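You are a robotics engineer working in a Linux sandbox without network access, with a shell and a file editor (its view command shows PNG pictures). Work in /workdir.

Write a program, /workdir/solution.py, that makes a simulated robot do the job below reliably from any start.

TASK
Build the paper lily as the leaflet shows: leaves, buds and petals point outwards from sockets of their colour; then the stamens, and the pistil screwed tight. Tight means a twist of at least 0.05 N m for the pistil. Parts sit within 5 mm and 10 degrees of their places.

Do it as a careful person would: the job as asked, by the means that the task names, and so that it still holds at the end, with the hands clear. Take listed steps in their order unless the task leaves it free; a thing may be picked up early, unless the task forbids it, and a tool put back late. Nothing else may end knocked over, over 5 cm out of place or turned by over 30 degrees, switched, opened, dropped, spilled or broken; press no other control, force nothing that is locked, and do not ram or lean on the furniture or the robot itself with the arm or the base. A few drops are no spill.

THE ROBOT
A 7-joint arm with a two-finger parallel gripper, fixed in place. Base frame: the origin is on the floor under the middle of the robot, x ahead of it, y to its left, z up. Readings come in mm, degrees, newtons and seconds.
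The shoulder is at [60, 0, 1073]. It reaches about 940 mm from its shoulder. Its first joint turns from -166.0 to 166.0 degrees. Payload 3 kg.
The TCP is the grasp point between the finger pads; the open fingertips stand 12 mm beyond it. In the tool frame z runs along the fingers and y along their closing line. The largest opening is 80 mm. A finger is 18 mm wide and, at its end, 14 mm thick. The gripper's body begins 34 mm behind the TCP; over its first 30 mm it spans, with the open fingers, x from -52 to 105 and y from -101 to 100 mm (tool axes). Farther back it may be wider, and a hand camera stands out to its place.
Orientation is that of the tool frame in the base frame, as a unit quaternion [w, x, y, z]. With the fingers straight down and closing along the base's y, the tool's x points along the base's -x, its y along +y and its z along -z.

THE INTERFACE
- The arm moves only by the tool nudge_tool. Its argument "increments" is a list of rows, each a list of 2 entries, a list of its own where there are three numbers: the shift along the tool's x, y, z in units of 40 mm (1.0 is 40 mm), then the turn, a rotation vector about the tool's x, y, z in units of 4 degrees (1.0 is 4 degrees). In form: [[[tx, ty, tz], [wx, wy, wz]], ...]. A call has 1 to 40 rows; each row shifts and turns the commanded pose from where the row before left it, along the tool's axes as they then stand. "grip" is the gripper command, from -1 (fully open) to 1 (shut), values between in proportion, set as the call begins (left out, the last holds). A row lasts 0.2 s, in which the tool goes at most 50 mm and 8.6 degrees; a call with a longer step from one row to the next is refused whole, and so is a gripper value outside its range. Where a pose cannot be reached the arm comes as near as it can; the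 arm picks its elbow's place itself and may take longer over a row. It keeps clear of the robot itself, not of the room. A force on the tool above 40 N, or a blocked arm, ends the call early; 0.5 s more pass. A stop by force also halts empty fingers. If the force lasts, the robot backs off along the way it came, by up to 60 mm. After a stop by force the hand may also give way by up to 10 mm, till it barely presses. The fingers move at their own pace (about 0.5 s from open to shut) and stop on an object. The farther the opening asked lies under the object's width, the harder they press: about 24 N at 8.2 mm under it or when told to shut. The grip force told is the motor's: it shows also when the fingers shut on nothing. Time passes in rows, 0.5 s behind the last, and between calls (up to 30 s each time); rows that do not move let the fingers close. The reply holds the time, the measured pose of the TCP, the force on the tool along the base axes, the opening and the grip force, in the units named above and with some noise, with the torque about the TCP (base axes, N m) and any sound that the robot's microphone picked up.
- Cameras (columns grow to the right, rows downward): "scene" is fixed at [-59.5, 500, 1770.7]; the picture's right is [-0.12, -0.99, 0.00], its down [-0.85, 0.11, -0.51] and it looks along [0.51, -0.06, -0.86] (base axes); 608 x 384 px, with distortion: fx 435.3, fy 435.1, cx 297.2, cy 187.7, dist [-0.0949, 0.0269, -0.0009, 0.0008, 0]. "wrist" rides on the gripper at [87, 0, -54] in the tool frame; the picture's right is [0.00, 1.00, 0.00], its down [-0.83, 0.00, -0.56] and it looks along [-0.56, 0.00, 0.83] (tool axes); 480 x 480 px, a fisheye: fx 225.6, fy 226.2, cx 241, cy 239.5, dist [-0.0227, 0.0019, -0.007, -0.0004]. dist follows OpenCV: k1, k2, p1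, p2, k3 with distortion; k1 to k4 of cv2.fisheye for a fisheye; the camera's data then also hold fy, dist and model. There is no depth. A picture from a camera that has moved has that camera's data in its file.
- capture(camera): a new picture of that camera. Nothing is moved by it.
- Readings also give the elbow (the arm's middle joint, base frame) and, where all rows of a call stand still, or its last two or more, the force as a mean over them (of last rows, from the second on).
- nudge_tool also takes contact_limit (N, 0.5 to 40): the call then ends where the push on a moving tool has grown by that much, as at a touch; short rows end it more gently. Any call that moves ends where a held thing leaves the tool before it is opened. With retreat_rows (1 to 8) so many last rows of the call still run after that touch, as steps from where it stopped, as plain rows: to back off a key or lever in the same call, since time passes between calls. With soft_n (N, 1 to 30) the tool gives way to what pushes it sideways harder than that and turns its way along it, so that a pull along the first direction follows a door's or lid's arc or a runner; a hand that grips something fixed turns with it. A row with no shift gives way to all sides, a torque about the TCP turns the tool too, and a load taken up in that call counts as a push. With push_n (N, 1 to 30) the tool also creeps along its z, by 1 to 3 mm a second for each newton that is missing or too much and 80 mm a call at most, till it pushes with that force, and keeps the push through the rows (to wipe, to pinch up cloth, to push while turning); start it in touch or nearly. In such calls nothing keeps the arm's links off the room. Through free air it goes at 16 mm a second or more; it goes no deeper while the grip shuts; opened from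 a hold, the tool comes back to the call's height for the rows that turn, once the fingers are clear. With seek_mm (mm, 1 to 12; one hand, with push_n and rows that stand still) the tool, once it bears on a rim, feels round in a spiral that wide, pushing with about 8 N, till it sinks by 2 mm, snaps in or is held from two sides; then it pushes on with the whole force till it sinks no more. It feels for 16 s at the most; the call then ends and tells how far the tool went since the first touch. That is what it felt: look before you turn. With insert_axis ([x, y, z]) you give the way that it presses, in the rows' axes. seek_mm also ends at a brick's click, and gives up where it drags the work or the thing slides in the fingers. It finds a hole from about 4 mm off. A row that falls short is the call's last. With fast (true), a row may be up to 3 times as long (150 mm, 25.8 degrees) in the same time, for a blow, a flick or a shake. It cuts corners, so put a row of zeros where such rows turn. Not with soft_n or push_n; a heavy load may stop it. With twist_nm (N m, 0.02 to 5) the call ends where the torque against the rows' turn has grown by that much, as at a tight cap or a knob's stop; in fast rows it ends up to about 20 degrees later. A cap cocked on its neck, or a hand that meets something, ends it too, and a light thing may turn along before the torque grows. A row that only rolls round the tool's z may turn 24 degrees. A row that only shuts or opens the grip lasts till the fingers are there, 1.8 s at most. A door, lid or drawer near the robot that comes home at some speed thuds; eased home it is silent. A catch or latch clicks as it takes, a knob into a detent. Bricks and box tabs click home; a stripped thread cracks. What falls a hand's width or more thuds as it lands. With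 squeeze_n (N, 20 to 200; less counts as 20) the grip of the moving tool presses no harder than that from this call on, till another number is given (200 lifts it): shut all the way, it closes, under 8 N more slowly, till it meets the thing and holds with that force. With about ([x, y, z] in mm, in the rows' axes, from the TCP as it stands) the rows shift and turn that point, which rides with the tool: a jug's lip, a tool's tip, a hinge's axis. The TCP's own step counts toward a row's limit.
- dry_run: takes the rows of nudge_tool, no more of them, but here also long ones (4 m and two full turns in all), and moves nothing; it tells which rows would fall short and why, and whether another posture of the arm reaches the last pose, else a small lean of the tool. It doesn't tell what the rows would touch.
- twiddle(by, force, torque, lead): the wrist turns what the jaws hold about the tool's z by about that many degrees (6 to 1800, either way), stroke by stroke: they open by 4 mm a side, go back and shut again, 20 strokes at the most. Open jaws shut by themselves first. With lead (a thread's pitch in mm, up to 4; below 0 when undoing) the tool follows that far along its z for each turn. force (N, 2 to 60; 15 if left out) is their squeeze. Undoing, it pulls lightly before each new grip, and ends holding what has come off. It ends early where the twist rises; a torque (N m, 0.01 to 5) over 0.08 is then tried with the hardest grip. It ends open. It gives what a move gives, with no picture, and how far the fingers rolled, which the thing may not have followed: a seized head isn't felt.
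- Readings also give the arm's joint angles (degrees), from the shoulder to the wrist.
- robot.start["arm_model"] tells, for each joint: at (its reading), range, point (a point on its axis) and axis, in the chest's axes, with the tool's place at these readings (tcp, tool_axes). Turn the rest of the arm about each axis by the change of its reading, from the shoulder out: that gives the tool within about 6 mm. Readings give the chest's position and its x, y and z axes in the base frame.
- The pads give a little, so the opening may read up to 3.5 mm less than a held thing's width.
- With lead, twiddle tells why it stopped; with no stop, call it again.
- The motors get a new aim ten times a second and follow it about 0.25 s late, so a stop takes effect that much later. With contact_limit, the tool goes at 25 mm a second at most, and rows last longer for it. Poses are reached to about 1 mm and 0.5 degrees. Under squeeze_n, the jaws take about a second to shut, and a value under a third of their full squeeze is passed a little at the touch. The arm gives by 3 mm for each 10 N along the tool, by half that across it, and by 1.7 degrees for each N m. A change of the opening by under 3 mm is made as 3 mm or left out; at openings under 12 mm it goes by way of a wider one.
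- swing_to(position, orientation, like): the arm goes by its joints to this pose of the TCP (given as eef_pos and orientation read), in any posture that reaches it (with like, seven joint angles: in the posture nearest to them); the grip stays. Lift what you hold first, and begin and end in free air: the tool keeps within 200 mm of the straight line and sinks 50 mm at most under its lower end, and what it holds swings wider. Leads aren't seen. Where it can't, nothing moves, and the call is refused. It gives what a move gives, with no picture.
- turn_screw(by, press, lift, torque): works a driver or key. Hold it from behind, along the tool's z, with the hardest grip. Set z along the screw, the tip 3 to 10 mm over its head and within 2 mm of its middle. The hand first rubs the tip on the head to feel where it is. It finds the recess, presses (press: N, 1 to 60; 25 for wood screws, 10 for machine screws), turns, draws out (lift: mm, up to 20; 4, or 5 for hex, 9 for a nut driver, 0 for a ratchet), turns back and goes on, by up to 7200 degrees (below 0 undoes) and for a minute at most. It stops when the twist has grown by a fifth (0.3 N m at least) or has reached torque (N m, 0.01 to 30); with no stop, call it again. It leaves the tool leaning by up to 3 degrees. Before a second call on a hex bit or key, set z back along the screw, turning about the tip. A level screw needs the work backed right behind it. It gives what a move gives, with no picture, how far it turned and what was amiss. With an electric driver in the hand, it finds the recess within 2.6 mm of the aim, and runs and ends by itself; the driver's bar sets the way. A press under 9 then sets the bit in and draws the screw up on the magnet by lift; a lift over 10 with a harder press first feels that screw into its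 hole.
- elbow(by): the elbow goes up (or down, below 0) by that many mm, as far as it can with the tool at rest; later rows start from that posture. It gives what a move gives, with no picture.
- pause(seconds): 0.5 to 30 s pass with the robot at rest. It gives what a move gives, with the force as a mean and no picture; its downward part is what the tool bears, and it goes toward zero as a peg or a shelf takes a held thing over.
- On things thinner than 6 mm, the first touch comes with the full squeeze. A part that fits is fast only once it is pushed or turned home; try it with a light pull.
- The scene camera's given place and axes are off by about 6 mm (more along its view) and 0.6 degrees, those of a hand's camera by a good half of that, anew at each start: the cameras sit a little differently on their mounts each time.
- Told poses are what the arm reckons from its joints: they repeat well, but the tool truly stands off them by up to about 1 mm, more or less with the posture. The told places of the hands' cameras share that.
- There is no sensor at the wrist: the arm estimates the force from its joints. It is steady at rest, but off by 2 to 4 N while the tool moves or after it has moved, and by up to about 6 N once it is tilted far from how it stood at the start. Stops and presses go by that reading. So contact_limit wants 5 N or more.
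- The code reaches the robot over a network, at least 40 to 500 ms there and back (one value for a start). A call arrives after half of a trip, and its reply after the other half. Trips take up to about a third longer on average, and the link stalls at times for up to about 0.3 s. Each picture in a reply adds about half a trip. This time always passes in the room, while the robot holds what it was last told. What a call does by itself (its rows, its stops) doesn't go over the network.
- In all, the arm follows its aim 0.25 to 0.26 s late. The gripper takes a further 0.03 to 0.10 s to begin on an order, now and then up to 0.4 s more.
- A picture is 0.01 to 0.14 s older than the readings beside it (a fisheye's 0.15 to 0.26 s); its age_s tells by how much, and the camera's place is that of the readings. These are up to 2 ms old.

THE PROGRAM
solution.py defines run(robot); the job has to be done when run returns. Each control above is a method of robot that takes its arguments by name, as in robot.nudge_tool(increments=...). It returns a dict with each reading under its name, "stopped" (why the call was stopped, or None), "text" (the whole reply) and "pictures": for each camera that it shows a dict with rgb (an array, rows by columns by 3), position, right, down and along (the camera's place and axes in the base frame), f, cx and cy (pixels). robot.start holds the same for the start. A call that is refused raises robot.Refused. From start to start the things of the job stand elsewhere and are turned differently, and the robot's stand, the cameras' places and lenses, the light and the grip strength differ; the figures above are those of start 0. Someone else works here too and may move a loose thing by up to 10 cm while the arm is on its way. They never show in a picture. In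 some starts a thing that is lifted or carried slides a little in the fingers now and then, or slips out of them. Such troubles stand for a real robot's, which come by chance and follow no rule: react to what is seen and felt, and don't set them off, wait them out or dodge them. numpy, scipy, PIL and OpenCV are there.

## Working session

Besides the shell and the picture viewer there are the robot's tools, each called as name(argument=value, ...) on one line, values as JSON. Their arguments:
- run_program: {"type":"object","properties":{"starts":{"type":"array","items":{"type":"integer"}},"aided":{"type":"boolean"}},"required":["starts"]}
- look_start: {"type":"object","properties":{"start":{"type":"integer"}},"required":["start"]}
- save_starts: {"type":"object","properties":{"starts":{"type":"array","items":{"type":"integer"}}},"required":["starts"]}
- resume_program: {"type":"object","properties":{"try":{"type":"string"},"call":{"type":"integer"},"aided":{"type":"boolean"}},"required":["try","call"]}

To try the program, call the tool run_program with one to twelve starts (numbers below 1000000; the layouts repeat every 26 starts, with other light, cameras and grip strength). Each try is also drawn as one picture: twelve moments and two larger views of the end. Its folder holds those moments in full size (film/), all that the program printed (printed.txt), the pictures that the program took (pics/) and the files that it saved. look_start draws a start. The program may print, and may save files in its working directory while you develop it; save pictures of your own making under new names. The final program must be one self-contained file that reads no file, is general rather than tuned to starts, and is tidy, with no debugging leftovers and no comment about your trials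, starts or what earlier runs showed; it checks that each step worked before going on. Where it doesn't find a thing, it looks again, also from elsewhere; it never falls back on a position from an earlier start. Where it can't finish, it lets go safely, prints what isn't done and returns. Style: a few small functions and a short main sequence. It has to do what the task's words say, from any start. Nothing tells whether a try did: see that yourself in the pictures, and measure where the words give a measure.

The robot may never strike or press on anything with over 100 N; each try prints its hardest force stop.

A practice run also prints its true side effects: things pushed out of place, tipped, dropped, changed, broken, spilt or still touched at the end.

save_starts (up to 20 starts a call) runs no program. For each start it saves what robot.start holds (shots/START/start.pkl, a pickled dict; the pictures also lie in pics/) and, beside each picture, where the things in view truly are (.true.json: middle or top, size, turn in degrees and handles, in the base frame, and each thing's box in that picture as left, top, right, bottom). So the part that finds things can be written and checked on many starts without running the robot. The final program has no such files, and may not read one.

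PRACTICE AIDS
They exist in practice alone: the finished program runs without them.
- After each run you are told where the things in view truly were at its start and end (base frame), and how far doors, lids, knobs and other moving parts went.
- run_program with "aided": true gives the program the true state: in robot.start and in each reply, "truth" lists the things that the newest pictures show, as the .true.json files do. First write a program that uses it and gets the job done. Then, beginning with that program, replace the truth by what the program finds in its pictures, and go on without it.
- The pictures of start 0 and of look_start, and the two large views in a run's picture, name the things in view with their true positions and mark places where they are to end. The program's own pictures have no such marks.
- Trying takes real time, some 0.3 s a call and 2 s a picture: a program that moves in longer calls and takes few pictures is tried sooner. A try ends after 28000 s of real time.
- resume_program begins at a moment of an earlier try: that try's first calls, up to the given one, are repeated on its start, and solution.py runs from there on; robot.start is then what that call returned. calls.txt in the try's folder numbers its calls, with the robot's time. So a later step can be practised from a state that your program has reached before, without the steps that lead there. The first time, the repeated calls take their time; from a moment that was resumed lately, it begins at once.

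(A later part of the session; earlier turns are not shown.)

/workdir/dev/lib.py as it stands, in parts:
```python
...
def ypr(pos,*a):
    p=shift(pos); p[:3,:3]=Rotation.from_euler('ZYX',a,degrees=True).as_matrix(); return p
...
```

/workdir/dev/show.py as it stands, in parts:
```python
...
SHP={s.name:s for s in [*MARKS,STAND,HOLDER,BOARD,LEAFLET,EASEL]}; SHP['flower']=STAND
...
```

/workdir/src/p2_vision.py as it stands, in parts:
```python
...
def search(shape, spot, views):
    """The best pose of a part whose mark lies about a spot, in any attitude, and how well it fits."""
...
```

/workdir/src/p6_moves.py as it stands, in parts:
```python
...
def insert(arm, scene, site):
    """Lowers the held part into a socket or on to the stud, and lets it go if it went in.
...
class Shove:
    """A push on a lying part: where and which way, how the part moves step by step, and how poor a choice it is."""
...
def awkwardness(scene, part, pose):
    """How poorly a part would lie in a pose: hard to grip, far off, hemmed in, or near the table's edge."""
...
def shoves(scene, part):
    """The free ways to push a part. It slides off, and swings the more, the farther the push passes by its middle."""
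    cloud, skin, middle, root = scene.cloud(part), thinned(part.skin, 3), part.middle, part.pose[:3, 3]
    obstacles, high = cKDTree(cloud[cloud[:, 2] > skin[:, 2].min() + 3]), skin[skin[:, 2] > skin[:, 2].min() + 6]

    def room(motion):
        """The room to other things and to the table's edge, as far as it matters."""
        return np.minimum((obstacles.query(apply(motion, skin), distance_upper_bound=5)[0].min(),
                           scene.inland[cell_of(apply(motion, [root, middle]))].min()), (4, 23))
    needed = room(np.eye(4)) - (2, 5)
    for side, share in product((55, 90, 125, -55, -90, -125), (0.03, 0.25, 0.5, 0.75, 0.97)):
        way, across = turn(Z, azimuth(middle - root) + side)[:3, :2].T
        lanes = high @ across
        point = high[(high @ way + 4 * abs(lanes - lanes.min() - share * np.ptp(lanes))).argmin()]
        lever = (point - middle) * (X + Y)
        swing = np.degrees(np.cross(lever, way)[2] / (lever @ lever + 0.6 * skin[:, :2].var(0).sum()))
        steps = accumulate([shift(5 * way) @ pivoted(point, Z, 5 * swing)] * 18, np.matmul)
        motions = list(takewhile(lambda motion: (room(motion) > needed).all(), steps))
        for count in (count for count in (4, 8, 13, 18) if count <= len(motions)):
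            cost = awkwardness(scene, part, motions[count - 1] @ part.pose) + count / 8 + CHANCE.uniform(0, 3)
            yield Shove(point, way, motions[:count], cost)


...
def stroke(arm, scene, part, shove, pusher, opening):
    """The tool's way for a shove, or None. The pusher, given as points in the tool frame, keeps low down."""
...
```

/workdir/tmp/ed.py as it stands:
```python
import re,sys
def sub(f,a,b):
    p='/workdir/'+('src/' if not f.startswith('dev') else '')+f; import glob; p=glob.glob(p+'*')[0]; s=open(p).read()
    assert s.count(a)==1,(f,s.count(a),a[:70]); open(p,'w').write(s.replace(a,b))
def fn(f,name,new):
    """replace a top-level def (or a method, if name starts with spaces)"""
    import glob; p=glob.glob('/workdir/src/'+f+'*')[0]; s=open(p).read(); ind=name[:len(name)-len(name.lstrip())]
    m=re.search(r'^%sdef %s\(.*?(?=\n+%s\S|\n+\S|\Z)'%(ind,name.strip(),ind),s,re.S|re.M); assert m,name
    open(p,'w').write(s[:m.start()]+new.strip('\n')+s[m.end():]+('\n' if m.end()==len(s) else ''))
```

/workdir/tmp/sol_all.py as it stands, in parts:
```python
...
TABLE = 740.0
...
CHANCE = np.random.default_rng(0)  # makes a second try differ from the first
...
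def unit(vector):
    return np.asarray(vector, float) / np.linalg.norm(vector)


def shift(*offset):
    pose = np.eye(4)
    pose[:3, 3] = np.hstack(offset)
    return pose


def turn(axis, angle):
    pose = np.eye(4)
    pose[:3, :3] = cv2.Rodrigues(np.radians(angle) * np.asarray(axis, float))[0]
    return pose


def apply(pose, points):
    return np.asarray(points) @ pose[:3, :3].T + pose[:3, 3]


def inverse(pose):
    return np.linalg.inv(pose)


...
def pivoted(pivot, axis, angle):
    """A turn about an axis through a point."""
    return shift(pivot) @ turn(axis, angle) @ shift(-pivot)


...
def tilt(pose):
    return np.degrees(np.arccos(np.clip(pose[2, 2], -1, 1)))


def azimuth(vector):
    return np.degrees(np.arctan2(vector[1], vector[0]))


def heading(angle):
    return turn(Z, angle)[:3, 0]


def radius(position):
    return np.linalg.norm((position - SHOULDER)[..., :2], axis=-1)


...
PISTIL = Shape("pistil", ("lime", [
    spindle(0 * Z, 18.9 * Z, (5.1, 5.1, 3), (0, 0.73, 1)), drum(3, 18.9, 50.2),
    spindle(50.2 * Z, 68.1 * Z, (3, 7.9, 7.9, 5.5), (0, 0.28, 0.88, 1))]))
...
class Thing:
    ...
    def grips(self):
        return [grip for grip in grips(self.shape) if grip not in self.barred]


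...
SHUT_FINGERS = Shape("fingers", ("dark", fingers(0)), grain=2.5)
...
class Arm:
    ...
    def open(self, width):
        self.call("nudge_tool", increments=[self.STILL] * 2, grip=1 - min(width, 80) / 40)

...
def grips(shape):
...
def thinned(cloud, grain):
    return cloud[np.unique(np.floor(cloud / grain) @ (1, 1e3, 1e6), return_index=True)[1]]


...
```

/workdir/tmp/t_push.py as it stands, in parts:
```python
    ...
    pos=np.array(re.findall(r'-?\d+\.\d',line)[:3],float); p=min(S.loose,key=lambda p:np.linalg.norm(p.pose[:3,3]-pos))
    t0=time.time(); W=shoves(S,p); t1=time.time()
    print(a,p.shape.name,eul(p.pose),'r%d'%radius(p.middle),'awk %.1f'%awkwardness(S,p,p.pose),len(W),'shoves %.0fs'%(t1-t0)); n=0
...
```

run_program(starts=[46,23,24,17], aided=true)

```text
start 46: the program ran to its end; ended at 552 s after 389 calls; force stops 0; side effects: none; picture: runs/051_start46/film.png
truly, at the start (base frame, mm): flower stand middle [618.0, 360.0, 809.0], turned -126.0 degrees; paper leaf middle [242.0, 564.0, 745.0], turned -125.0 degrees; paper leaf middle [348.0, 548.0, 749.0], turned 37.0 degrees; paper leaf middle [395.0, 321.0, 745.0], turned -20.0 degrees; paper bud middle [726.0, -42.0, 751.0], turned -158.0 degrees; paper bud middle [649.0, 196.0, 747.0], turned 36.0 degrees; pink petal middle [481.0, 675.0, 767.0], turned 50.0 degrees; pink petal middle [539.0, 627.0, 767.0], turned 50.0 degrees; pink petal middle [525.0, 243.0, 745.0], turned 120.0 degrees; red petal middle [805.0, 176.0, 751.0], turned -68.0 degrees; red petal middle [593.0, 137.0, 751.0], turned 66.0 degrees; red petal middle [921.0, -107.0, 746.0], turned -161.0 degrees; stamen ring middle [822.0, 299.0, 766.0], turned 21.0 degrees; pistil middle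 [735.0, 49.0, 783.0], turned -135.0 degrees
truly, at the end (base frame, mm): flower stand middle [618.0, 360.0, 809.0], turned -126.0 degrees; paper leaf middle [242.0, 564.0, 745.0], turned -125.0 degrees; paper leaf middle [330.0, 561.0, 749.0], turned 25.0 degrees; paper leaf middle [395.0, 321.0, 745.0], turned -20.0 degrees; paper bud middle [732.0, -51.0, 751.0], turned -134.0 degrees; paper bud middle [649.0, 196.0, 747.0], turned 36.0 degrees; pink petal middle [481.0, 675.0, 767.0], turned 50.0 degrees; pink petal middle [539.0, 627.0, 767.0], turned 50.0 degrees; pink petal middle [525.0, 243.0, 745.0], turned 120.0 degrees; red petal middle [776.0, 185.0, 750.0], turned -95.0 degrees; red petal middle [181.0, 657.0, 746.0], turned 116.0 degrees; red petal middle [865.0, -118.0, 746.0], turned -5.0 degrees; stamen ring middle [822.0, 299.0, 766.0], turned 21.0 degrees; pistil middle [308.0, 426.0, 774.0], turned 180.0 degrees; peg board middle [468.0, 541.0, 750.0], turned -40.0 degrees
mounted 0 calls 389 cpu 53 MB 323 troubles 1

start 23: the program ran to its end; ended at 523 s after 324 calls; force stops 0; side effects: none; picture: runs/051_start23/film.png
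truly, at the start (base frame, mm): flower stand middle [549.0, 419.0, 809.0], turned 102.0 degrees; paper leaf middle [413.0, 598.0, 745.0], turned 158.0 degrees; paper leaf middle [209.0, 487.0, 752.0], turned 43.0 degrees; paper leaf middle [378.0, 352.0, 745.0], turned -46.0 degrees; paper bud middle [822.0, 173.0, 750.0], turned -3.0 degrees; paper bud middle [832.0, -34.0, 747.0], turned 68.0 degrees; pink petal middle [273.0, 662.0, 767.0], turned 45.0 degrees; pink petal middle [211.0, 752.0, 745.0], turned 84.0 degrees; pink petal middle [305.0, 294.0, 745.0], turned 113.0 degrees; red petal middle [751.0, 269.0, 751.0], turned -112.0 degrees; red petal middle [470.0, 203.0, 746.0], turned -87.0 degrees; red petal middle [797.0, 109.0, 750.0], turned 126.0 degrees; stamen ring middle [607.0, 78.0, 775.0], turned 158.0 degrees; pistil middle [643.0, 118.0, 783.0], turned -136.0 degrees; peg board middle [247.0, 530.0, 750.0], turned -45.0 degrees
truly, at the end (base frame, mm): flower stand middle [570.0, 358.0, 809.0], turned 101.0 degrees; paper leaf middle [413.0, 598.0, 745.0], turned 158.0 degrees; paper leaf middle [209.0, 487.0, 752.0], turned 43.0 degrees; paper leaf middle [378.0, 352.0, 745.0], turned -46.0 degrees; paper bud middle [827.0, 205.0, 747.0], turned 7.0 degrees; paper bud middle [811.0, 5.0, 747.0], turned 33.0 degrees; pink petal middle [273.0, 662.0, 767.0], turned 45.0 degrees; pink petal middle [305.0, 294.0, 745.0], turned 113.0 degrees; red petal middle [470.0, 203.0, 746.0], turned -87.0 degrees; red petal middle [795.0, 106.0, 750.0], turned 119.0 degrees; stamen ring middle [607.0, 78.0, 775.0], turned 158.0 degrees; pistil middle [644.0, 118.0, 783.0], turned -136.0 degrees; peg board middle [686.0, 138.0, 750.0], turned -46.0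 degrees; leaflet middle [782.0, 540.0, 873.0], turned -39.0 degrees
mounted 0 calls 324 cpu 46 MB 316 troubles 0

start 24: the program ran to its end; ended at 575 s after 329 calls; force stops 0; side effects: none; picture: runs/051_start24/film.png
truly, at the start (base frame, mm): flower stand middle [486.0, 434.0, 809.0], turned 92.0 degrees; paper leaf middle [226.0, 429.0, 751.0], turned 114.0 degrees; paper leaf middle [403.0, 305.0, 745.0], turned -28.0 degrees; paper leaf middle [216.0, 669.0, 754.0], turned -130.0 degrees; paper bud middle [715.0, -36.0, 747.0], turned 69.0 degrees; paper bud middle [845.0, 39.0, 747.0], turned 131.0 degrees; pink petal middle [420.0, 602.0, 745.0], turned 40.0 degrees; pink petal middle [280.0, 614.0, 749.0], turned -148.0 degrees; pink petal middle [121.0, 782.0, 745.0], turned -126.0 degrees; red petal middle [662.0, 367.0, 746.0], turned 86.0 degrees; red petal middle [577.0, 7.0, 746.0], turned -90.0 degrees; red petal middle [869.0, 188.0, 746.0], turned -102.0 degrees; stamen ring middle [501.0, 234.0, 766.0], turned 33.0 degrees; pistil middle [594.0, 120.0, 783.0], turned -135.0 degrees; peg board middle [636.0, 141.0, 750.0], turned -45.0 degrees
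truly, at the end (base frame, mm): flower stand middle [486.0, 434.0, 809.0], turned 92.0 degrees; paper leaf middle [226.0, 429.0, 751.0], turned 114.0 degrees; paper leaf middle [403.0, 305.0, 745.0], turned -28.0 degrees; paper leaf middle [216.0, 669.0, 754.0], turned -130.0 degrees; paper bud middle [715.0, -36.0, 747.0], turned 69.0 degrees; paper bud middle [797.0, 37.0, 747.0], turned 104.0 degrees; pink petal middle [438.0, 603.0, 745.0], turned 23.0 degrees; pink petal middle [280.0, 614.0, 749.0], turned -148.0 degrees; pink petal middle [117.0, 733.0, 745.0], turned -129.0 degrees; red petal middle [688.0, 389.0, 746.0], turned 118.0 degrees; red petal middle [577.0, 7.0, 746.0], turned -90.0 degrees; red petal middle [864.0, 242.0, 746.0], turned -45.0 degrees; stamen ring middle [501.0, 234.0, 766.0], turned 33.0 degrees; pistil middle [594.0, 120.0, 783.0], turned -135.0 degrees; leaflet middle [746.0, 568.0, 873.0], turned -54.0 degrees; peg board middle [636.0, 141.0, 750.0], turned -45.0 degrees
mounted 0 calls 329 cpu 45 MB 320 troubles 1

start 17: the program ran to its end; ended at 492 s after 317 calls; force stops 0; side effects: none; picture: runs/051_start17/film.png
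truly, at the start (base frame, mm): flower stand middle [530.0, 466.0, 809.0], turned 129.0 degrees; paper leaf middle [66.0, 671.0, 745.0], turned 126.0 degrees; paper leaf middle [332.0, 385.0, 745.0], turned 43.0 degrees; paper leaf middle [436.0, 555.0, 745.0], turned -118.0 degrees; paper bud middle [612.0, 76.0, 751.0], turned -111.0 degrees; paper bud middle [771.0, -29.0, 747.0], turned 57.0 degrees; pink petal middle [252.0, 771.0, 745.0], turned 154.0 degrees; pink petal middle [219.0, 453.0, 745.0], turned -18.0 degrees; pink petal middle [379.0, 627.0, 767.0], turned 45.0 degrees; red petal middle [625.0, 350.0, 746.0], turned -115.0 degrees; red petal middle [468.0, 304.0, 746.0], turned 45.0 degrees; red petal middle [886.0, 281.0, 746.0], turned -35.0 degrees; stamen ring middle [716.0, 389.0, 766.0], turned -38.0 degrees; pistil middle [629.0, 156.0, 783.0], turned -135.0 degrees; peg board middle [672.0, 177.0, 750.0], turned -45.0 degrees
truly, at the end (base frame, mm): flower stand middle [530.0, 466.0, 809.0], turned 129.0 degrees; paper leaf middle [62.0, 693.0, 745.0], turned 124.0 degrees; paper leaf middle [332.0, 385.0, 745.0], turned 43.0 degrees; paper leaf middle [438.0, 554.0, 744.0], turned -115.0 degrees; paper bud middle [768.0, -29.0, 747.0], turned 57.0 degrees; pink petal middle [329.0, 765.0, 756.0], turned 102.0 degrees; pink petal middle [219.0, 453.0, 745.0], turned -18.0 degrees; pink petal middle [379.0, 627.0, 767.0], turned 45.0 degrees; red petal middle [625.0, 350.0, 746.0], turned -115.0 degrees; red petal middle [468.0, 304.0, 746.0], turned 45.0 degrees; red petal middle [816.0, 238.0, 746.0], turned -37.0 degrees; stamen ring middle [716.0, 389.0, 766.0], turned -38.0 degrees; peg board middle [247.0, 601.0, 750.0],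 turned -45.0 degrees
mounted 0 calls 317 cpu 46 MB 317 troubles 1
```

```bash
cd /workdir && for r in runs/051*; do echo $r; grep -E 'RESULT|push op|TROUBLE|SHORT|Error' $r/log.txt | sed 's/  */ /g; s/ exp [-0-9. ]* r/ r/' | cut -c1-150; done
```

```text
runs/051_start17
c81 push op15 at 48.5 13.1 28.1 dir -105 n18 lean 35 z 69 st682 r791
c105 RESULT red petal planned -76.9 -45.3 -15.1 0.0 | got -68.1 -46.6 5.7 0.3 awk 38 exp 10 got 11
c130 TROUBLE the pink petal is not where it was
c140 push op0 at 2.9 3.0 -10.3 dir -113 n4 lean 0 z 14 st594 r722
c154 RESULT bud planned 5.5 -1.5 19.7 0.0 | got 3.1 -4.5 17.8 1.4 awk -4 exp -4 got -4
c162 push op0 at -1.1 -4.3 2.3 dir 124 n4 lean 0 z 24 st643 r683
c178 RESULT leaf planned 8.2 7.4 -16.1 0.0 | got 10.0 -5.6 0.2 51.3 awk -7 exp -6 got 2
c186 push op0 at 63.0 13.9 24.3 dir -55 n13 lean 0 z 14 st634 r689
c206 RESULT leaf planned 25.4 19.6 -74.3 0.0 | got 39.0 27.5 -8.9 59.9 awk -1 exp -7 got 20
c214 push op0 at 1.0 -2.9 -10.3 dir 144 n4 lean 0 z 24 st673 r792
c228 RESULT red petal planned -8.8 3.9 -17.1 0.0 | got -2.9 3.4 -8.0 0.6 awk 11 exp 10 got 10
c236 push op0 at 18.5 -1.1 14.6 dir 101 n4 lean 0 z 14 st662 r707
c251 RESULT bud planned -12.0 -0.5 -24.7 0.0 | got -5.9 3.7 -18.0 2.3 awk -4 exp -4 got -4
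c265 push op0 at -1.1 4.3 3.1 dir -112 n4 lean 0 z 24 st647 r684
c281 RESULT leaf planned 1.8 10.6 16.4 0.0 | got -2.0 2.8 16.6 1.5 awk 2 exp 2 got 2
c295 push op0 at 40.2 -3.4 11.3 dir 41 n8 lean 0 z 24 st615 r708
c316 RESULT leaf planned -37.0 11.0 -16.4 0.0 | got -36.0 -3.9 -7.6 0.8 awk 20 exp 2 got 3
runs/051_start23
c77 push op0 at 42.3 0.7 27.8 dir 101 n8 lean 0 z 24 st700 r781
c92 RESULT bud planned -8.0 39.1 4.4 0.0 | got 5.6 32.2 10.3 12.1 awk 22 exp 5 got 6
c100 push op0 at 40.8 -4.6 24.9 dir 101 n8 lean 19 z 16 st684 r739
c113 RESULT bud planned -39.3 7.3 -0.1 0.0 | got -20.7 19.0 -12.9 22.1 awk -1 exp -4 got -3
c121 push op0 at 52.5 -21.8 24.8 dir 125 n8 lean 20 z 16 st659 r743
c136 RESULT pink petal planned -36.1 -17.1 -3.0 0.0 | got -27.1 4.5 -0.4 38.0 awk -6 exp -7 got 0
c144 push op0 at 84.5 -8.6 31.6 dir 90 n18 lean 0 z 24 st696 r761
c159 RESULT red petal planned 14.6 15.8 87.8 0.0 | got 26.7 5.3 4.2 41.9 awk 3 exp -5 got 12
c167 push op0 at 12.6 -11.8 10.7 dir 71 n4 lean 19 z 26 st660 r725
c181 RESULT red petal planned -15.1 3.3 -15.5 0.0 | got -14.4 -6.9 -10.3 0.2 awk 9 exp 6 got 6
c226 RESULT bud planned 0.0 0.0 0.0 0.0 | got -0.1 -0.3 -0.1 0.4 awk 7 exp 7 got 6
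c233 push op0 at 34.2 2.1 21.1 dir 66 n4 lean 0 z 14 st691 r748
c249 RESULT bud planned -8.7 17.7 -5.8 0.0 | got -2.8 17.3 -20.8 0.4 awk -3 exp -4 got -4
c257 push op0 at 1.0 -3.0 -10.3 dir 138 n8 lean 0 z 24 st654 r748
c274 RESULT pink petal planned -10.0 -16.0 -35.6 0.0 | got -7.4 0.8 -15.1 0.5 awk 0 exp -1 got 1
c281 push op0 at 33.0 -24.0 26.2 dir 109 n4 lean 0 z 14 st609 r662
c294 RESULT red petal planned -18.7 -4.8 -8.4 0.0 | got -17.3 -3.6 -0.2 4.3 awk -1 exp -1 got -1
c305 push op0 at 85.4 6.5 30.7 dir -73 n4 lean 19 z 26 st581 r727
c323 RESULT red petal planned 2.5 3.7 -20.2 0.0 | got 12.0 5.0 3.1 0.3 awk 6 exp 6 got 8
runs/051_start24
c61 push op0 at -4.3 4.3 -0.8 dir -70 n18 lean 35 z 27 st690 r827
c70 SHORT 8.3 -2.1 5.5 -0.0 -0.7 0.1 z 67.7 F 2.5 -1.0 -0.9 st 614 [ 18 56 -1 87 9 2 -188] clock: 127.1|eef_pos: [826.6, 216.2, 807.7]|orientation: [-
c73 SHORT 9.1 -1.3 5.7 0.0 -0.4 0.3 z 106.5 F 2.2 0.5 -0.8 st 621 [ 12 48 -5 85 8 32 -190] clock: 133.3|eef_pos: [819.9, 105.5, 846.5]|orientation: [-
c75 SHORT 5.7 -2.3 5.5 0.1 -0.7 0.2 z 365.5 F 1.4 0.2 -0.1 st 652 [ 12 30 -5 75 5 59 -187] clock: 136.9|eef_pos: [816.5, 104.5, 1105.5]|orientation: [
c82 RESULT red petal planned -7.3 -12.3 85.2 0.0 | got -6.6 -5.3 46.7 1.3 awk 32 exp 12 got 20
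c90 push op0 at 35.3 3.6 20.7 dir 66 n8 lean 19 z 16 st676 r752
c104 RESULT bud planned -38.6 -8.9 -9.4 0.0 | got -38.3 -6.8 -6.3 2.0 awk 7 exp -3 got -2
c113 push op0 at 9.6 -10.4 6.8 dir 54 n13 lean 19 z 16 st699 r737
c137 RESULT pink petal planned -21.6 -46.2 -44.8 0.0 | got 3.5 -58.5 -11.9 38.7 awk 5 exp -7 got 0
c144 push op0 at -4.3 -0.5 -3.1 dir 55 n4 lean 0 z 24 st580 r712
c161 RESULT pink petal planned 7.5 8.8 -15.4 0.0 | got -0.0 17.3 -5.4 37.7 awk -4 exp -7 got -1
c170 push op0 at -1.4 3.3 3.1 dir -105 n4 lean 0 z 24 st603 r699
c185 RESULT red petal planned 6.1 -8.9 17.6 0.0 | got 5.2 1.5 9.5 0.4 awk -1 exp -1 got -1
c193 push op0 at 84.4 -7.7 31.2 dir 144 n18 lean 19 z 26 st707 r787
c225 TROUBLE the red petal is not where it was
c235 push op0 at 5.0 1.2 8.9 dir 31 n4 lean 0 z 14 st702 r745
c250 RESULT bud planned -7.5 12.1 -16.7 0.0 | got -7.9 2.0 -21.1 0.7 awk -2 exp -4 got -4
c261 push op0 at 86.1 -4.1 22.2 dir -77 n8 lean 0 z 24 st641 r731
c279 RESULT pink petal planned -10.9 5.5 -39.9 0.0 | got -11.0 14.2 -3.9 73.3 awk 0 exp -1 got 1
c288 push op0 at 63.7 8.0 22.4 dir -76 n4 lean 0 z 14 st675 r709
c303 RESULT pink petal planned 2.6 -9.7 -24.7 0.0 | got 14.9 -11.1 1.7 0.4 awk -1 exp -1 got -1
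c312 push op0 at 57.0 10.5 30.3 dir -70 n4 lean 0 z 24 st628 r714
c328 RESULT red petal planned 12.3 0.9 -23.7 0.0 | got 22.7 15.4 22.4 1.5 awk -1 exp -1 got -0
runs/051_start46
c84 push op14 at 18.0 15.5 15.4 dir -35 n18 lean 35 z 59 st699 r795
c114 RESULT red petal planned -79.2 -23.1 41.6 0.0 | got -59.3 -25.5 88.2 0.5 awk 44 exp 13 got 14
c121 push op0 at 53.5 25.1 36.7 dir -124 n4 lean 19 z 26 st672 r747
c134 RESULT red petal planned -19.5 4.2 0.2 0.0 | got -5.1 2.5 -10.8 36.7 awk 3 exp 1 got 10
c142 push op0 at 78.7 0.1 35.1 dir 66 n4 lean 0 z 24 st541 r664
c156 RESULT bud planned -0.1 -4.1 20.9 0.0 | got 0.3 1.7 5.7 4.2 awk 6 exp 4 got 5
c195 TROUBLE the red petal is not where it was
c205 push op0 at 105.6 -0.7 18.4 dir 124 n4 lean 0 z 24 st593 r605
c226 RESULT leaf planned -10.0 -5.5 13.5 0.0 | got -16.4 14.6 2.2 71.6 awk 0 exp 0 got 12
c234 push op0 at -1.4 3.3 3.1 dir -105 n8 lean 19 z 26 st674 r794
c255 RESULT red petal planned -19.3 9.0 35.1 0.0 | got 1.9 28.9 67.4 0.9 awk 14 exp 3 got 7
c262 push op0 at 52.7 25.2 36.4 dir -107 n8 lean 19 z 26 st659 r728
c278 RESULT red petal planned -37.2 14.5 -2.7 0.0 | got -17.4 6.7 -4.6 1.5 awk 10 exp 6 got 6
c286 push op0 at 55.2 1.6 32.8 dir 66 n4 lean 0 z 24 st560 r669
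c303 RESULT bud planned 5.0 -9.8 24.4 0.0 | got 3.5 -12.2 18.6 4.1 awk 8 exp 4 got 4
c352 RESULT bud planned 0.0 0.0 0.0 0.0 | got 0.2 0.2 -0.2 2.0 awk -4 exp -4 got -3
c366 push op0 at 51.2 -1.4 13.3 dir 104 n4 lean 0 z 24 st547 r624
c388 RESULT leaf planned -15.0 12.2 8.2 0.0 | got -7.5 7.9 -7.7 4.3 awk 12 exp 8 got 12
```

```bash
cd /workdir && cat > tmp/t_model.py <<'EOF'
import sys; sys.path.insert(0,'dev')
from show import *
import re
cases=[]
for run in sorted(glob.glob('runs/051*')):
    L=open(run+'/log.txt').read().split('\n'); last=None; cur=None
    for l in L:
        if 'inspect ->' in l:
            nm=re.search(r'-> ([a-z ]+) ',l)[1]; v=np.array(re.findall(r'-?\d+\.\d',l)[:6],float); pose=ypr(v[:3],*v[3:])
            if cur and nm==cur[0].name and np.linalg.norm(pose[:3,3]-cur[1][:3,3])<150: cases.append((*cur,pose))
            cur=None
            if nm!='pistil': last=(SHP[nm],pose)
        m=re.search(r'push op\d+ at (\S+) (\S+) (\S+) dir (\S+) n(\d+)',l)
        if m: cur=(*last,apply(last[1],np.array(m.groups()[:3],float)),heading(azimuth(last[1][:3,0])+float(m[4])),int(m[5]))
def ell(k):
    def f(sh,pose,point,way):
        lever=(point-apply(pose,sh.middle))*(X+Y); return np.cross(lever,way)[2]/(lever@lever+k*thinned(apply(pose,sh.skin),3)[:,:2].var(0).sum())
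    return f
def two(bias):
    def f(sh,pose,point,way):
        skin=apply(pose,sh.skin); root=pose[:3,3]; belly=skin[np.where(np.linalg.norm(skin-root,axis=1)>25,skin[:,2],1e9).argmin()]
        feet=np.array([root,belly]); mid=apply(pose,sh.middle); loads=np.linalg.norm((feet[::-1]-mid)[:,:2],axis=1)*(bias,1)
        rates=np.linspace(-.03,.03,61)
        return rates[(np.linalg.norm(way+rates[:,None,None]*np.cross(Z,feet-point),axis=2)@loads).argmin()]
    return f
def sim(f,sh,pose,point,way,n):
    step=shift(5*way)@pivoted(point,Z,5*np.degrees(ell(.6)(sh,pose,point,way))); M=np.eye(4); spot=point-8*way; p=point.copy(); last=spot
    for k in range(n):
        M=M@step; d=apply(M,spot)-last; last=apply(M,spot); d*=1 if k else 0.3
        m=shift(d)@pivoted(p,Z,np.degrees(f(sh,pose,p,unit(d)))*np.linalg.norm(d)); pose=m@pose; p=p+d
    return pose
print(len(cases))
for nm,f in [('ell%.1f'%k,ell(k)) for k in (.6,1,1.6,2.5,4)]+[('two%.1f'%b,two(b)) for b in (.4,.7,1,1.5,2.5)]:
    E=[]
    for sh,pose,point,way,n,got in cases:
        e=sim(f,sh,pose,point,way,n); E.append([np.linalg.norm(apply(e-got,q)[:2]) for q in (0*Z,sh.middle)])
    print(nm,np.mean(E,0),np.median(E,0),np.max(E,0))
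EOF
./py tmp/t_model.py; W=150 ./lg 051_start46 156 204 'inspect|TROUBLE|carry|push|search|find_again' | head; W=150 ./lg 051_start17 105 138 'inspect|TROUBLE|carry|push|search|find_again' | head -8
```

```text
34
ell0.6 [18.43 11.65] [13.73 10.8 ] [69.36 27.89]
ell1.0 [16.48 11.24] [12.63 10.21] [51.86 30.29]
ell1.6 [15.08 11.25] [13.25  8.88] [40.57 33.19]
ell2.5 [14.04 11.72] [13.41  9.07] [37.89 36.44]
ell4.0 [13.58 12.57] [10.72  9.38] [39.45 42.12]
two0.4 [20.27 11.46] [17.16  9.33] [48.86 36.16]
two0.7 [18.6  11.35] [16.62  9.11] [44.74 36.16]
two1.0 [16.54 11.77] [14.39  9.35] [45.05 36.16]
two1.5 [18.86 12.6 ] [15.16  9.53] [50.1  39.36]
two2.5 [20.41 12.89] [16.94  9.39] [63.51 49.6 ]
c156 f46 find_again bud v 34 35 q 0.80 (0.80 0.79) d 2.6 -5.4 0.4 4.1 0.7 -15.2
c156 inspect -> bud 766.0 -30.8 755.1 -153.3 7.4 84.6 r664 low 1.3
c163 f48 find_again bud v 36 37 q 0.50 (0.50 0.52) d 0.0 -1.1 1.9 -1.6 1.4 0.8
c163 f49 search bud v 36 37 q 0.52 d -58.2 -13.2 -4.6 69.5 24.4 28.9
c169 f51 find_again bud v 36 37 38 39 q 0.49 (0.49 0.50) d -0.0 -1.0 2.1 -3.2 0.9 0.6
c169 f52 search bud v 36 37 38 39 q 0.50 d -55.5 -22.9 1.0 -131.8 -14.3 -15.9
c169 inspect -> bud 611.0 182.1 744.9 35.9 -2.4 85.1 r622 low 0.2
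c176 f54 find_again red petal v 40 41 q 0.01 (0.01 0.10) d -0.4 -0.5 0.0 1.4 -0.4 1.2
c176 f55 search red petal v 40 41 q 0.17 d 35.2 76.3 15.8 91.6 -146.9 -14.2
c183 f57 find_again red petal v 40 41 42 43 q 0.01 (0.01 0.08) d 0.0 0.5 0.1 -0.1 -1.7 0.5
c105 f35 find_again red petal v 24 25 q 0.81 (0.17 0.81) d 3.2 -17.0 -0.7 -0.2 -0.2 20.8
c105 inspect -> red petal 776.9 247.6 752.4 -28.6 19.1 -43.7 r799 low 0.0
c112 f37 find_again pink petal v 26 27 q 0.02 (0.02 0.08) d 0.5 -0.5 -0.1 -0.0 -0.4 -1.2
c112 f38 search pink petal v 26 27 q 0.02 d 76.9 7.7 6.2 5.6 -120.6 109.7
c118 f40 find_again pink petal v 26 27 28 29 q 0.01 (0.01 0.13) d 0.7 -1.0 0.0 -0.1 -0.6 -1.3
c118 f41 search pink petal v 26 27 28 29 q 0.02 d 75.7 -11.0 -2.6 -6.6 -125.5 88.3
c130 f42 search pink petal v 31 30 32 33 q 0.90 d 10.4 -48.5 -5.5 -103.7 -128.1 -20.0
c130 TROUBLE the pink petal is not where it was
```

```bash
cd /workdir/tmp && cat > e.py <<'EOF'
from ed import *
sub('p6','''    for side, share in product((55, 90, 125, -55, -90, -125), (0.03, 0.25, 0.5, 0.75, 0.97)):
        way, across = turn(Z, azimuth(middle - root) + side)[:3, :2].T
        lanes = high @ across
''','''    for side, slant, share in product((90, -90), (0, 35, -35), (0.03, 0.22, 0.42, 0.62, 0.8)):  # not at the thin tip
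        way, lanes = heading(azimuth(middle - root) + slant + side), high @ heading(azimuth(middle - root) + slant)
''')
sub('p6','0.6 * skin[:, :2].var(0).sum()','2 * skin[:, :2].var(0).sum()')
sub('p6','''            cost = awkwardness(scene, part, motions[count - 1] @ part.pose) + count / 8 + CHANCE.uniform(0, 3)
            yield Shove(point, way, motions[:count], cost)
''','''            outward = max(radius(apply(motions[count - 1], point)) - max(radius(point), 780), 0)
            cost = awkwardness(scene, part, motions[count - 1] @ part.pose) + outward / 4 + count / 8
            yield Shove(point, way, motions[:count], cost + CHANCE.uniform(0, 3))
''')
sub('p6','(4, 8, 13, 18) if count','(5, 9, 13, 18) if count')
EOF
python3 e.py; cd ..; ./mk;  awk 'length>120{print FILENAME": "FNR}' src/*.py
python3 - <<'EOF'
s=open('/workdir/tmp/t_push.py').read()
i=s.index("    t0=time.time()")
s=s[:i]+'''    t0=time.time(); W=list(shoves(S,p)); n=0
    print(a,p.shape.name,eul(p.pose),'r%d'%radius(p.middle),'awk %.0f'%awkwardness(S,p,p.pose))
    for w,(nm,pu,op) in sorted(product(W,(('fing',SHUT_FINGERS.skin,0),('rake',apply(inverse(grips(PISTIL)[0].tool),PISTIL.skin),16))),key=lambda o:o[0].cost+7*(o[1][0]=='rake')):
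        if r:=stroke(arm,S,p,w,pu,op):
            e=w.motions[-1]@p.pose; n+=1
            print('  ',nm,'at',apply(inverse(p.pose),w.point).round(),'dir %d'%((azimuth(w.way)-azimuth(p.pose[:3,0])+180)%360-180),'n',len(w.motions),'lean %d z %d'%(180-tilt(r[0]),r[0][2,3]-TABLE),'->',eul(e)[[0,1,3]],'r%d'%radius(apply(e,p.shape.middle)),'awk %.0f'%awkwardness(S,p,e),'%.0fs'%(time.time()-t0))
        if n>=2: break
'''
open('/workdir/tmp/t_push.py','w').write(s)
EOF
for a in 050_start46:960 050_start46:916 050_start46:1044 048_start17:899 048_start15:659 048_start21:532 049_start20:2330 049_start22:1000 049_start24:351 050_start50:1093; do echo $a; done | xargs -P4 -I{} sh -c './py tmp/t_push.py {} 2>&1 | head -3' | cut -c1-140
```

```text
2125 solution.py
050_start46:1044 red petal [ 958.6  -84.1  752.4 -160.3   19.1  -43.9] r870 awk 44
   rake at [13. 15. 12.] dir -35 n 18 lean 35 z 59 -> [ 858.3  -81.6 -131.1] r791 awk 13 4s
   rake at [30. 15. 21.] dir -35 n 18 lean 35 z 59 -> [ 871.9  -59.7 -160.2] r781 awk 13 4s
050_start46:916 red petal [929.4 198.  747.9 160.4 -28.2 178.6] r853 awk 41
   rake at [5. 7. 4.] dir 54 n 18 lean 46 z 51 -> [837.2 175.7 118.4] r786 awk 24 4s
   rake at [5. 7. 4.] dir 54 n 13 lean 46 z 51 -> [864.1 174.9 130.1] r803 awk 27 4s
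050_start46:960 red petal [932.1 190.3 749.  153.6 -27.2 178.8] r857 awk 41
   rake at [8. 4. 4.] dir 54 n 13 lean 46 z 51 -> [864.6 174.  121.7] r809 awk 30 5s
   rake at [ -0.   3. -13.] dir 89 n 13 lean 35 z 69 -> [887.8 151.2 111.3] r834 awk 34 5s
048_start17:899 red petal [845.9 299.  752.4 -34.5  19.4 -43.5] r878 awk 38
   rake at [57. 10. 30.] dir -105 n 18 lean 35 z 69 -> [777.9 286.4 -61.4] r794 awk 11 5s
   rake at [-1.  3.  3.] dir -105 n 18 lean 19 z 76 -> [814.  220.9  19.6] r828 awk 15 6s
048_start15:659 pink petal [ 530.  -438.6  752.8   28.1   15.6  -40.3] r648 awk 20
   fing at [18. 12. 11.] dir -41 n 13 lean 0 z 24 -> [ 602.5 -445.2   47.5] r695 awk -1 6s
   fing at [5. 6. 4.] dir -41 n 13 lean 35 z 27 -> [ 598.8 -436.    60.8] r676 awk -1 6s
049_start22:1000 red petal [866.7 225.9 752.4 -56.4  18.8 -43.8] r866 awk 36
   rake at [40. 15. 25.] dir -105 n 18 lean 35 z 69 -> [783.6 169.5 -37.6] r782 awk 2 5s
   rake at [40. 15. 25.] dir -105 n 13 lean 35 z 69 -> [804.7 187.9 -42.8] r805 awk 8 6s
049_start20:2330 red petal [533.7 266.2 748.1 -13.9 -28.9 178.5] r577 awk 20
   rake at [ 59. -18.  34.] dir -126 n 18 lean 46 z 51 -> [460.8 234.3 -28.2] r489 awk 7 6s
   rake at [ 63. -22.  36.] dir -91 n 13 lean 46 z 51 -> [512.1 251.5 -46.3] r530 awk 8 6s
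049_start24:351 leaf [389.6 462.5 748.2 -83.5 -16.3 177.2] r532 awk 9
   fing at [89. -9. 23.] dir -125 n 9 lean 19 z 26 -> [ 386.3  490.7 -103.3] r543 awk 5 3s
   fing at [-2. -3. -4.] dir -90 n 5 lean 46 z 26 -> [366.4 456.6 -67.8] r523 awk 7 3s
048_start21:532 pink petal [528.3 520.2 752.8  53.   15.9 -40.6] r742 awk 20
   rake at [ 44. -23.  23.] dir 68 n 9 lean 19 z 66 -> [512.8 547.6  69.3] r748 awk -1 9s
   rake at [ 27. -19.  16.] dir 68 n 13 lean 0 z 78 -> [495.3 581.8  44. ] r770 awk 0 10s
050_start50:1093 red petal [ 869.7  233.   752.4 -101.6   19.8  -43.8] r837 awk 32
   fing at [-1.  3.  3.] dir -105 n 18 lean 35 z 27 -> [785.3 231.8 -47.6] r794 awk 8 3s
   fing at [40. 15. 25.] dir -105 n 13 lean 35 z 27 -> [799.3 250.4 -88.3] r783 awk 10 3s
```

run_program(starts=[46,150,117,118,119,121])

```text
start 46: the program ran to its end; ended at 2324 s after 1583 calls; force stops 0; side effects: none; picture: runs/052_start46/film.png
truly, at the start (base frame, mm): flower stand middle [618.0, 360.0, 809.0], turned -126.0 degrees; paper leaf middle [242.0, 564.0, 745.0], turned -125.0 degrees; paper leaf middle [348.0, 548.0, 749.0], turned 37.0 degrees; paper leaf middle [395.0, 321.0, 745.0], turned -20.0 degrees; paper bud middle [726.0, -42.0, 751.0], turned -158.0 degrees; paper bud middle [649.0, 196.0, 747.0], turned 36.0 degrees; pink petal middle [481.0, 675.0, 767.0], turned 50.0 degrees; pink petal middle [539.0, 627.0, 767.0], turned 50.0 degrees; pink petal middle [525.0, 243.0, 745.0], turned 120.0 degrees; red petal middle [805.0, 176.0, 751.0], turned -68.0 degrees; red petal middle [593.0, 137.0, 751.0], turned 66.0 degrees; red petal middle [921.0, -107.0, 746.0], turned -161.0 degrees; stamen ring middle [822.0, 299.0, 766.0],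 turned 21.0 degrees; pistil middle [735.0, 49.0, 783.0], turned -135.0 degrees
truly, at the end (base frame, mm): flower stand middle [698.0, 320.0, 809.0], turned -125.0 degrees; paper leaf middle [707.0, 420.0, 780.0], turned 85.0 degrees; paper leaf middle [780.0, 262.0, 780.0], turned -35.0 degrees; paper leaf middle [606.0, 278.0, 780.0], turned -155.0 degrees; paper bud middle [778.0, 357.0, 786.0], turned 25.0 degrees; paper bud middle [690.0, 232.0, 786.0], turned -95.0 degrees; pink petal middle [704.0, 387.0, 852.0], turned 85.0 degrees; pink petal middle [753.0, 281.0, 852.0], turned -35.0 degrees; pink petal middle [637.0, 292.0, 852.0], turned -155.0 degrees; red petal middle [755.0, 346.0, 865.0], turned 25.0 degrees; red petal middle [647.0, 356.0, 865.0], turned 145.0 degrees; red petal middle [692.0, 258.0, 865.0], turned -95.0 degrees; stamen ring middle [698.0, 320.0, 879.0], turned -134.0 degrees; pistil middle [698.0, 320.0, 902.0], turned -48.0 degrees; peg board middle [469.0, 541.0, 750.0], turned -40.0 degrees; leaflet middle [878.0, 523.0, 873.0], turned -48.0 degrees
mounted 13 calls 1583 cpu 131 MB 322 troubles 3

start 150: the program ran to its end; ended at 1908 s after 1256 calls; force stops 0; side effects: none; picture: runs/052_start150/film.png
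truly, at the start (base frame, mm): flower stand middle [618.0, 360.0, 809.0], turned -126.0 degrees; paper leaf middle [242.0, 564.0, 745.0], turned -125.0 degrees; paper leaf middle [348.0, 548.0, 749.0], turned 37.0 degrees; paper leaf middle [395.0, 321.0, 745.0], turned -20.0 degrees; paper bud middle [726.0, -42.0, 751.0], turned -158.0 degrees; paper bud middle [649.0, 196.0, 747.0], turned 36.0 degrees; pink petal middle [481.0, 675.0, 767.0], turned 50.0 degrees; pink petal middle [539.0, 627.0, 767.0], turned 50.0 degrees; pink petal middle [525.0, 243.0, 745.0], turned 120.0 degrees; red petal middle [805.0, 176.0, 751.0], turned -68.0 degrees; red petal middle [593.0, 137.0, 751.0], turned 66.0 degrees; red petal middle [921.0, -107.0, 746.0], turned -161.0 degrees; stamen ring middle [822.0, 299.0, 766.0], turned 21.0 degrees; pistil middle [735.0, 49.0, 783.0], turned -135.0 degrees; peg board middle [778.0, 71.0, 750.0], turned -45.0 degrees
truly, at the end (base frame, mm): flower stand middle [617.0, 359.0, 809.0], turned -126.0 degrees; paper leaf middle [627.0, 459.0, 780.0], turned 84.0 degrees; paper leaf middle [699.0, 300.0, 780.0], turned -36.0 degrees; paper leaf middle [525.0, 318.0, 780.0], turned -156.0 degrees; paper bud middle [698.0, 396.0, 786.0], turned 24.0 degrees; paper bud middle [608.0, 271.0, 786.0], turned -96.0 degrees; pink petal middle [624.0, 426.0, 852.0], turned 84.0 degrees; pink petal middle [672.0, 320.0, 852.0], turned -36.0 degrees; pink petal middle [556.0, 332.0, 852.0], turned -156.0 degrees; red petal middle [674.0, 385.0, 865.0], turned 24.0 degrees; red petal middle [566.0, 396.0, 865.0], turned 144.0 degrees; red petal middle [611.0, 297.0, 865.0], turned -96.0 degrees; stamen ring middle [617.0, 359.0, 879.0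], turned 113.0 degrees; pistil middle [617.0, 359.0, 902.0], turned 10.0 degrees; leaflet middle [878.0, 523.0, 873.0], turned -48.0 degrees; peg board middle [470.0, 540.0, 750.0], turned -39.0 degrees
mounted 13 calls 1256 cpu 167 MB 321 troubles 0

start 117: the program ran to its end; ended at 2682 s after 1664 calls; force stops 0; side effects: none; picture: runs/052_start117/film.png
truly, at the start (base frame, mm): flower stand middle [479.0, 245.0, 809.0], turned 69.0 degrees; paper leaf middle [360.0, 524.0, 749.0], turned -70.0 degrees; paper leaf middle [109.0, 394.0, 745.0], turned 144.0 degrees; paper leaf middle [407.0, 368.0, 745.0], turned -139.0 degrees; paper bud middle [669.0, -17.0, 773.0], turned 45.0 degrees; paper bud middle [614.0, -75.0, 750.0], turned 176.0 degrees; pink petal middle [358.0, 743.0, 745.0], turned -16.0 degrees; pink petal middle [399.0, 117.0, 745.0], turned -57.0 degrees; pink petal middle [630.0, 382.0, 745.0], turned 96.0 degrees; red petal middle [724.0, 259.0, 746.0], turned 175.0 degrees; red petal middle [744.0, -92.0, 746.0], turned -163.0 degrees; red petal middle [883.0, 19.0, 746.0], turned 132.0 degrees; stamen ring middle [835.0, 164.0, 766.0], turned 134.0 degrees; pistil middle [629.0, 14.0, 783.0], turned -135.0 degrees; peg board middle [247.0, 460.0, 750.0], turned -45.0 degrees
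truly, at the end (base frame, mm): flower stand middle [479.0, 243.0, 809.0], turned 71.0 degrees; paper leaf middle [384.0, 276.0, 780.0], turned 161.0 degrees; paper leaf middle [498.0, 144.0, 780.0], turned -79.0 degrees; paper leaf middle [555.0, 309.0, 780.0], turned 41.0 degrees; paper bud middle [462.0, 330.0, 786.0], turned 101.0 degrees; paper bud middle [413.0, 185.0, 786.0], turned -139.0 degrees; pink petal middle [416.0, 264.0, 852.0], turned 161.0 degrees; pink petal middle [492.0, 177.0, 852.0], turned -79.0 degrees; pink petal middle [530.0, 287.0, 852.0], turned 41.0 degrees; red petal middle [467.0, 304.0, 865.0], turned 101.0 degrees; red petal middle [432.0, 202.0, 865.0], turned -139.0 degrees; red petal middle [538.0, 223.0, 865.0], turned -19.0 degrees; stamen ring middle [479.0, 243.0, 879.0], turned 69.0 degrees; pistil middle [479.0, 243.0, 902.0], turned 117.0 degrees; leaflet middle [697.0, 569.0, 873.0], turned -47.0 degrees; peg board middle [247.0, 460.0, 750.0], turned -45.0 degrees
mounted 13 calls 1664 cpu 180 MB 336 troubles 4

start 118: the program ran to its end; ended at 2093 s after 1195 calls; force stops 0; side effects: none; picture: runs/052_start118/film.png
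truly, at the start (base frame, mm): flower stand middle [289.0, 523.0, 809.0], turned -35.0 degrees; paper leaf middle [82.0, 495.0, 745.0], turned 42.0 degrees; paper leaf middle [-115.0, 657.0, 751.0], turned -46.0 degrees; paper leaf middle [41.0, 590.0, 767.0], turned 48.0 degrees; paper bud middle [456.0, 195.0, 773.0], turned 45.0 degrees; paper bud middle [355.0, 358.0, 747.0], turned 29.0 degrees; pink petal middle [18.0, 814.0, 745.0], turned 165.0 degrees; pink petal middle [203.0, 739.0, 745.0], turned -22.0 degrees; pink petal middle [166.0, 392.0, 745.0], turned 172.0 degrees; red petal middle [337.0, 657.0, 746.0], turned 121.0 degrees; red petal middle [596.0, 78.0, 746.0], turned -101.0 degrees; red petal middle [429.0, 486.0, 746.0], turned 40.0 degrees; stamen ring middle [603.0, 373.0, 766.0], turned 26.0 degrees; pistil middle [417.0, 226.0, 783.0], turned -135.0 degrees; peg board middle [460.0, 247.0, 750.0], turned -45.0 degrees
truly, at the end (base frame, mm): flower stand middle [288.0, 521.0, 809.0], turned -35.0 degrees; paper leaf middle [346.0, 603.0, 780.0], turned 55.0 degrees; paper leaf middle [187.0, 531.0, 780.0], turned 175.0 degrees; paper leaf middle [330.0, 430.0, 780.0], turned -65.0 degrees; paper bud middle [251.0, 602.0, 786.0], turned 115.0 degrees; pink petal middle [316.0, 460.0, 852.0], turned -65.0 degrees; pink petal middle [221.0, 527.0, 852.0], turned 175.0 degrees; pink petal middle [326.0, 576.0, 852.0], turned 55.0 degrees; red petal middle [251.0, 470.0, 865.0], turned -125.0 degrees; red petal middle [262.0, 578.0, 865.0], turned 115.0 degrees; red petal middle [350.0, 516.0, 865.0], turned -5.0 degrees; stamen ring middle [288.0, 521.0, 879.0], turned 79.0 degrees; pistil middle [288.0, 521.0, 902.0], turned 125.0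 degrees; leaflet middle [475.0, 773.0, 873.0], turned -39.0 degrees; peg board middle [4.0, 661.0, 750.0], turned -42.0 degrees
mounted 13 calls 1195 cpu 118 MB 313 troubles 0

start 119: the program ran to its end; ended at 2372 s after 1468 calls; force stops 0; side effects: none; picture: runs/052_start119/film.png
truly, at the start (base frame, mm): flower stand middle [404.0, -493.0, 809.0], turned 171.0 degrees; paper leaf middle [524.0, -93.0, 745.0], turned 19.0 degrees; paper leaf middle [488.0, -335.0, 749.0], turned -11.0 degrees; paper leaf middle [702.0, -113.0, 745.0], turned 77.0 degrees; paper bud middle [44.0, -837.0, 751.0], turned -62.0 degrees; paper bud middle [129.0, -475.0, 747.0], turned -24.0 degrees; pink petal middle [683.0, -272.0, 749.0], turned 149.0 degrees; pink petal middle [628.0, -360.0, 745.0], turned 40.0 degrees; pink petal middle [308.0, -310.0, 745.0], turned 31.0 degrees; red petal middle [234.0, -402.0, 746.0], turned -101.0 degrees; red petal middle [251.0, -558.0, 746.0], turned -97.0 degrees; red petal middle [-99.0, -724.0, 746.0], turned 117.0 degrees; stamen ring middle [332.0, -633.0, 766.0], turned 83.0 degrees; pistil middle [35.0, -639.0, 783.0], turned 144.0 degrees; peg board middle [530.0, -247.0, 750.0], turned -135.0 degrees
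truly, at the end (base frame, mm): flower stand middle [404.0, -493.0, 809.0], turned 171.0 degrees; paper leaf middle [499.0, -458.0, 780.0], turned 21.0 degrees; paper leaf middle [388.0, -592.0, 780.0], turned -99.0 degrees; paper leaf middle [327.0, -429.0, 780.0], turned 141.0 degrees; paper bud middle [322.0, -524.0, 786.0], turned -159.0 degrees; paper bud middle [473.0, -549.0, 786.0], turned -39.0 degrees; pink petal middle [352.0, -451.0, 852.0], turned 141.0 degrees; pink petal middle [467.0, -469.0, 852.0], turned 21.0 degrees; pink petal middle [394.0, -559.0, 852.0], turned -99.0 degrees; red petal middle [453.0, -533.0, 865.0], turned -39.0 degrees; red petal middle [415.0, -431.0, 865.0], turned 81.0 degrees; red petal middle [346.0, -515.0, 865.0], turned -159.0 degrees; stamen ring middle [404.0, -493.0, 879.0], turned -91.0 degrees; pistil middle [404.0, -493.0, 902.0], turned 83.0 degrees; leaflet middle [519.0, -721.0, 873.0], turned -142.0 degrees; peg board middle [530.0, -247.0, 750.0], turned -135.0 degrees
mounted 13 calls 1468 cpu 139 MB 319 troubles 7

start 121: the program ran to its end; ended at 3122 s after 1754 calls; force stops 0; side effects: none; picture: runs/052_start121/film.png
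truly, at the start (base frame, mm): flower stand middle [530.0, 466.0, 809.0], turned 129.0 degrees; paper leaf middle [66.0, 671.0, 745.0], turned 126.0 degrees; paper leaf middle [332.0, 385.0, 745.0], turned 43.0 degrees; paper leaf middle [436.0, 555.0, 745.0], turned -118.0 degrees; paper bud middle [612.0, 76.0, 751.0], turned -111.0 degrees; paper bud middle [771.0, -29.0, 747.0], turned 57.0 degrees; pink petal middle [252.0, 771.0, 745.0], turned 154.0 degrees; pink petal middle [219.0, 453.0, 745.0], turned -18.0 degrees; pink petal middle [379.0, 627.0, 767.0], turned 45.0 degrees; red petal middle [625.0, 350.0, 746.0], turned -115.0 degrees; red petal middle [468.0, 304.0, 746.0], turned 45.0 degrees; red petal middle [886.0, 281.0, 746.0], turned -35.0 degrees; stamen ring middle [716.0, 389.0, 766.0], turned -38.0 degrees; pistil middle [629.0, 156.0, 783.0], turned -135.0 degrees; peg board middle [247.0, 601.0, 750.0], turned -45.0 degrees
truly, at the end (base frame, mm): flower stand middle [565.0, 509.0, 809.0], turned 131.0 degrees; paper leaf middle [546.0, 608.0, 780.0], turned 101.0 degrees; paper leaf middle [661.0, 476.0, 780.0], turned -19.0 degrees; paper leaf middle [489.0, 443.0, 780.0], turned -139.0 degrees; paper bud middle [583.0, 422.0, 786.0], turned -79.0 degrees; pink petal middle [514.0, 465.0, 852.0], turned -139.0 degrees; pink petal middle [552.0, 575.0, 852.0], turned 101.0 degrees; pink petal middle [629.0, 487.0, 852.0], turned -19.0 degrees; red petal middle [559.0, 456.0, 772.0], turned 9.0 degrees; red petal middle [612.0, 550.0, 865.0], turned 41.0 degrees; red petal middle [506.0, 529.0, 865.0], turned 161.0 degrees; stamen ring middle [716.0, 389.0, 766.0], turned -38.0 degrees; pistil middle [480.0, 257.0, 774.0], turned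 -74.0 degrees; leaflet middle [777.0, 579.0, 873.0], turned -54.0 degrees; peg board middle [672.0, 177.0, 750.0], turned -45.0 degrees; peg board middle [248.0, 600.0, 750.0], turned -45.0 degrees
Stopped: the red petal lies where the hand cannot get at it. Not done: 1 x red petal, 1 x stamen ring, 1 x pistil.
mounted 10 calls 1754 cpu 477 MB 317 troubles 17
```

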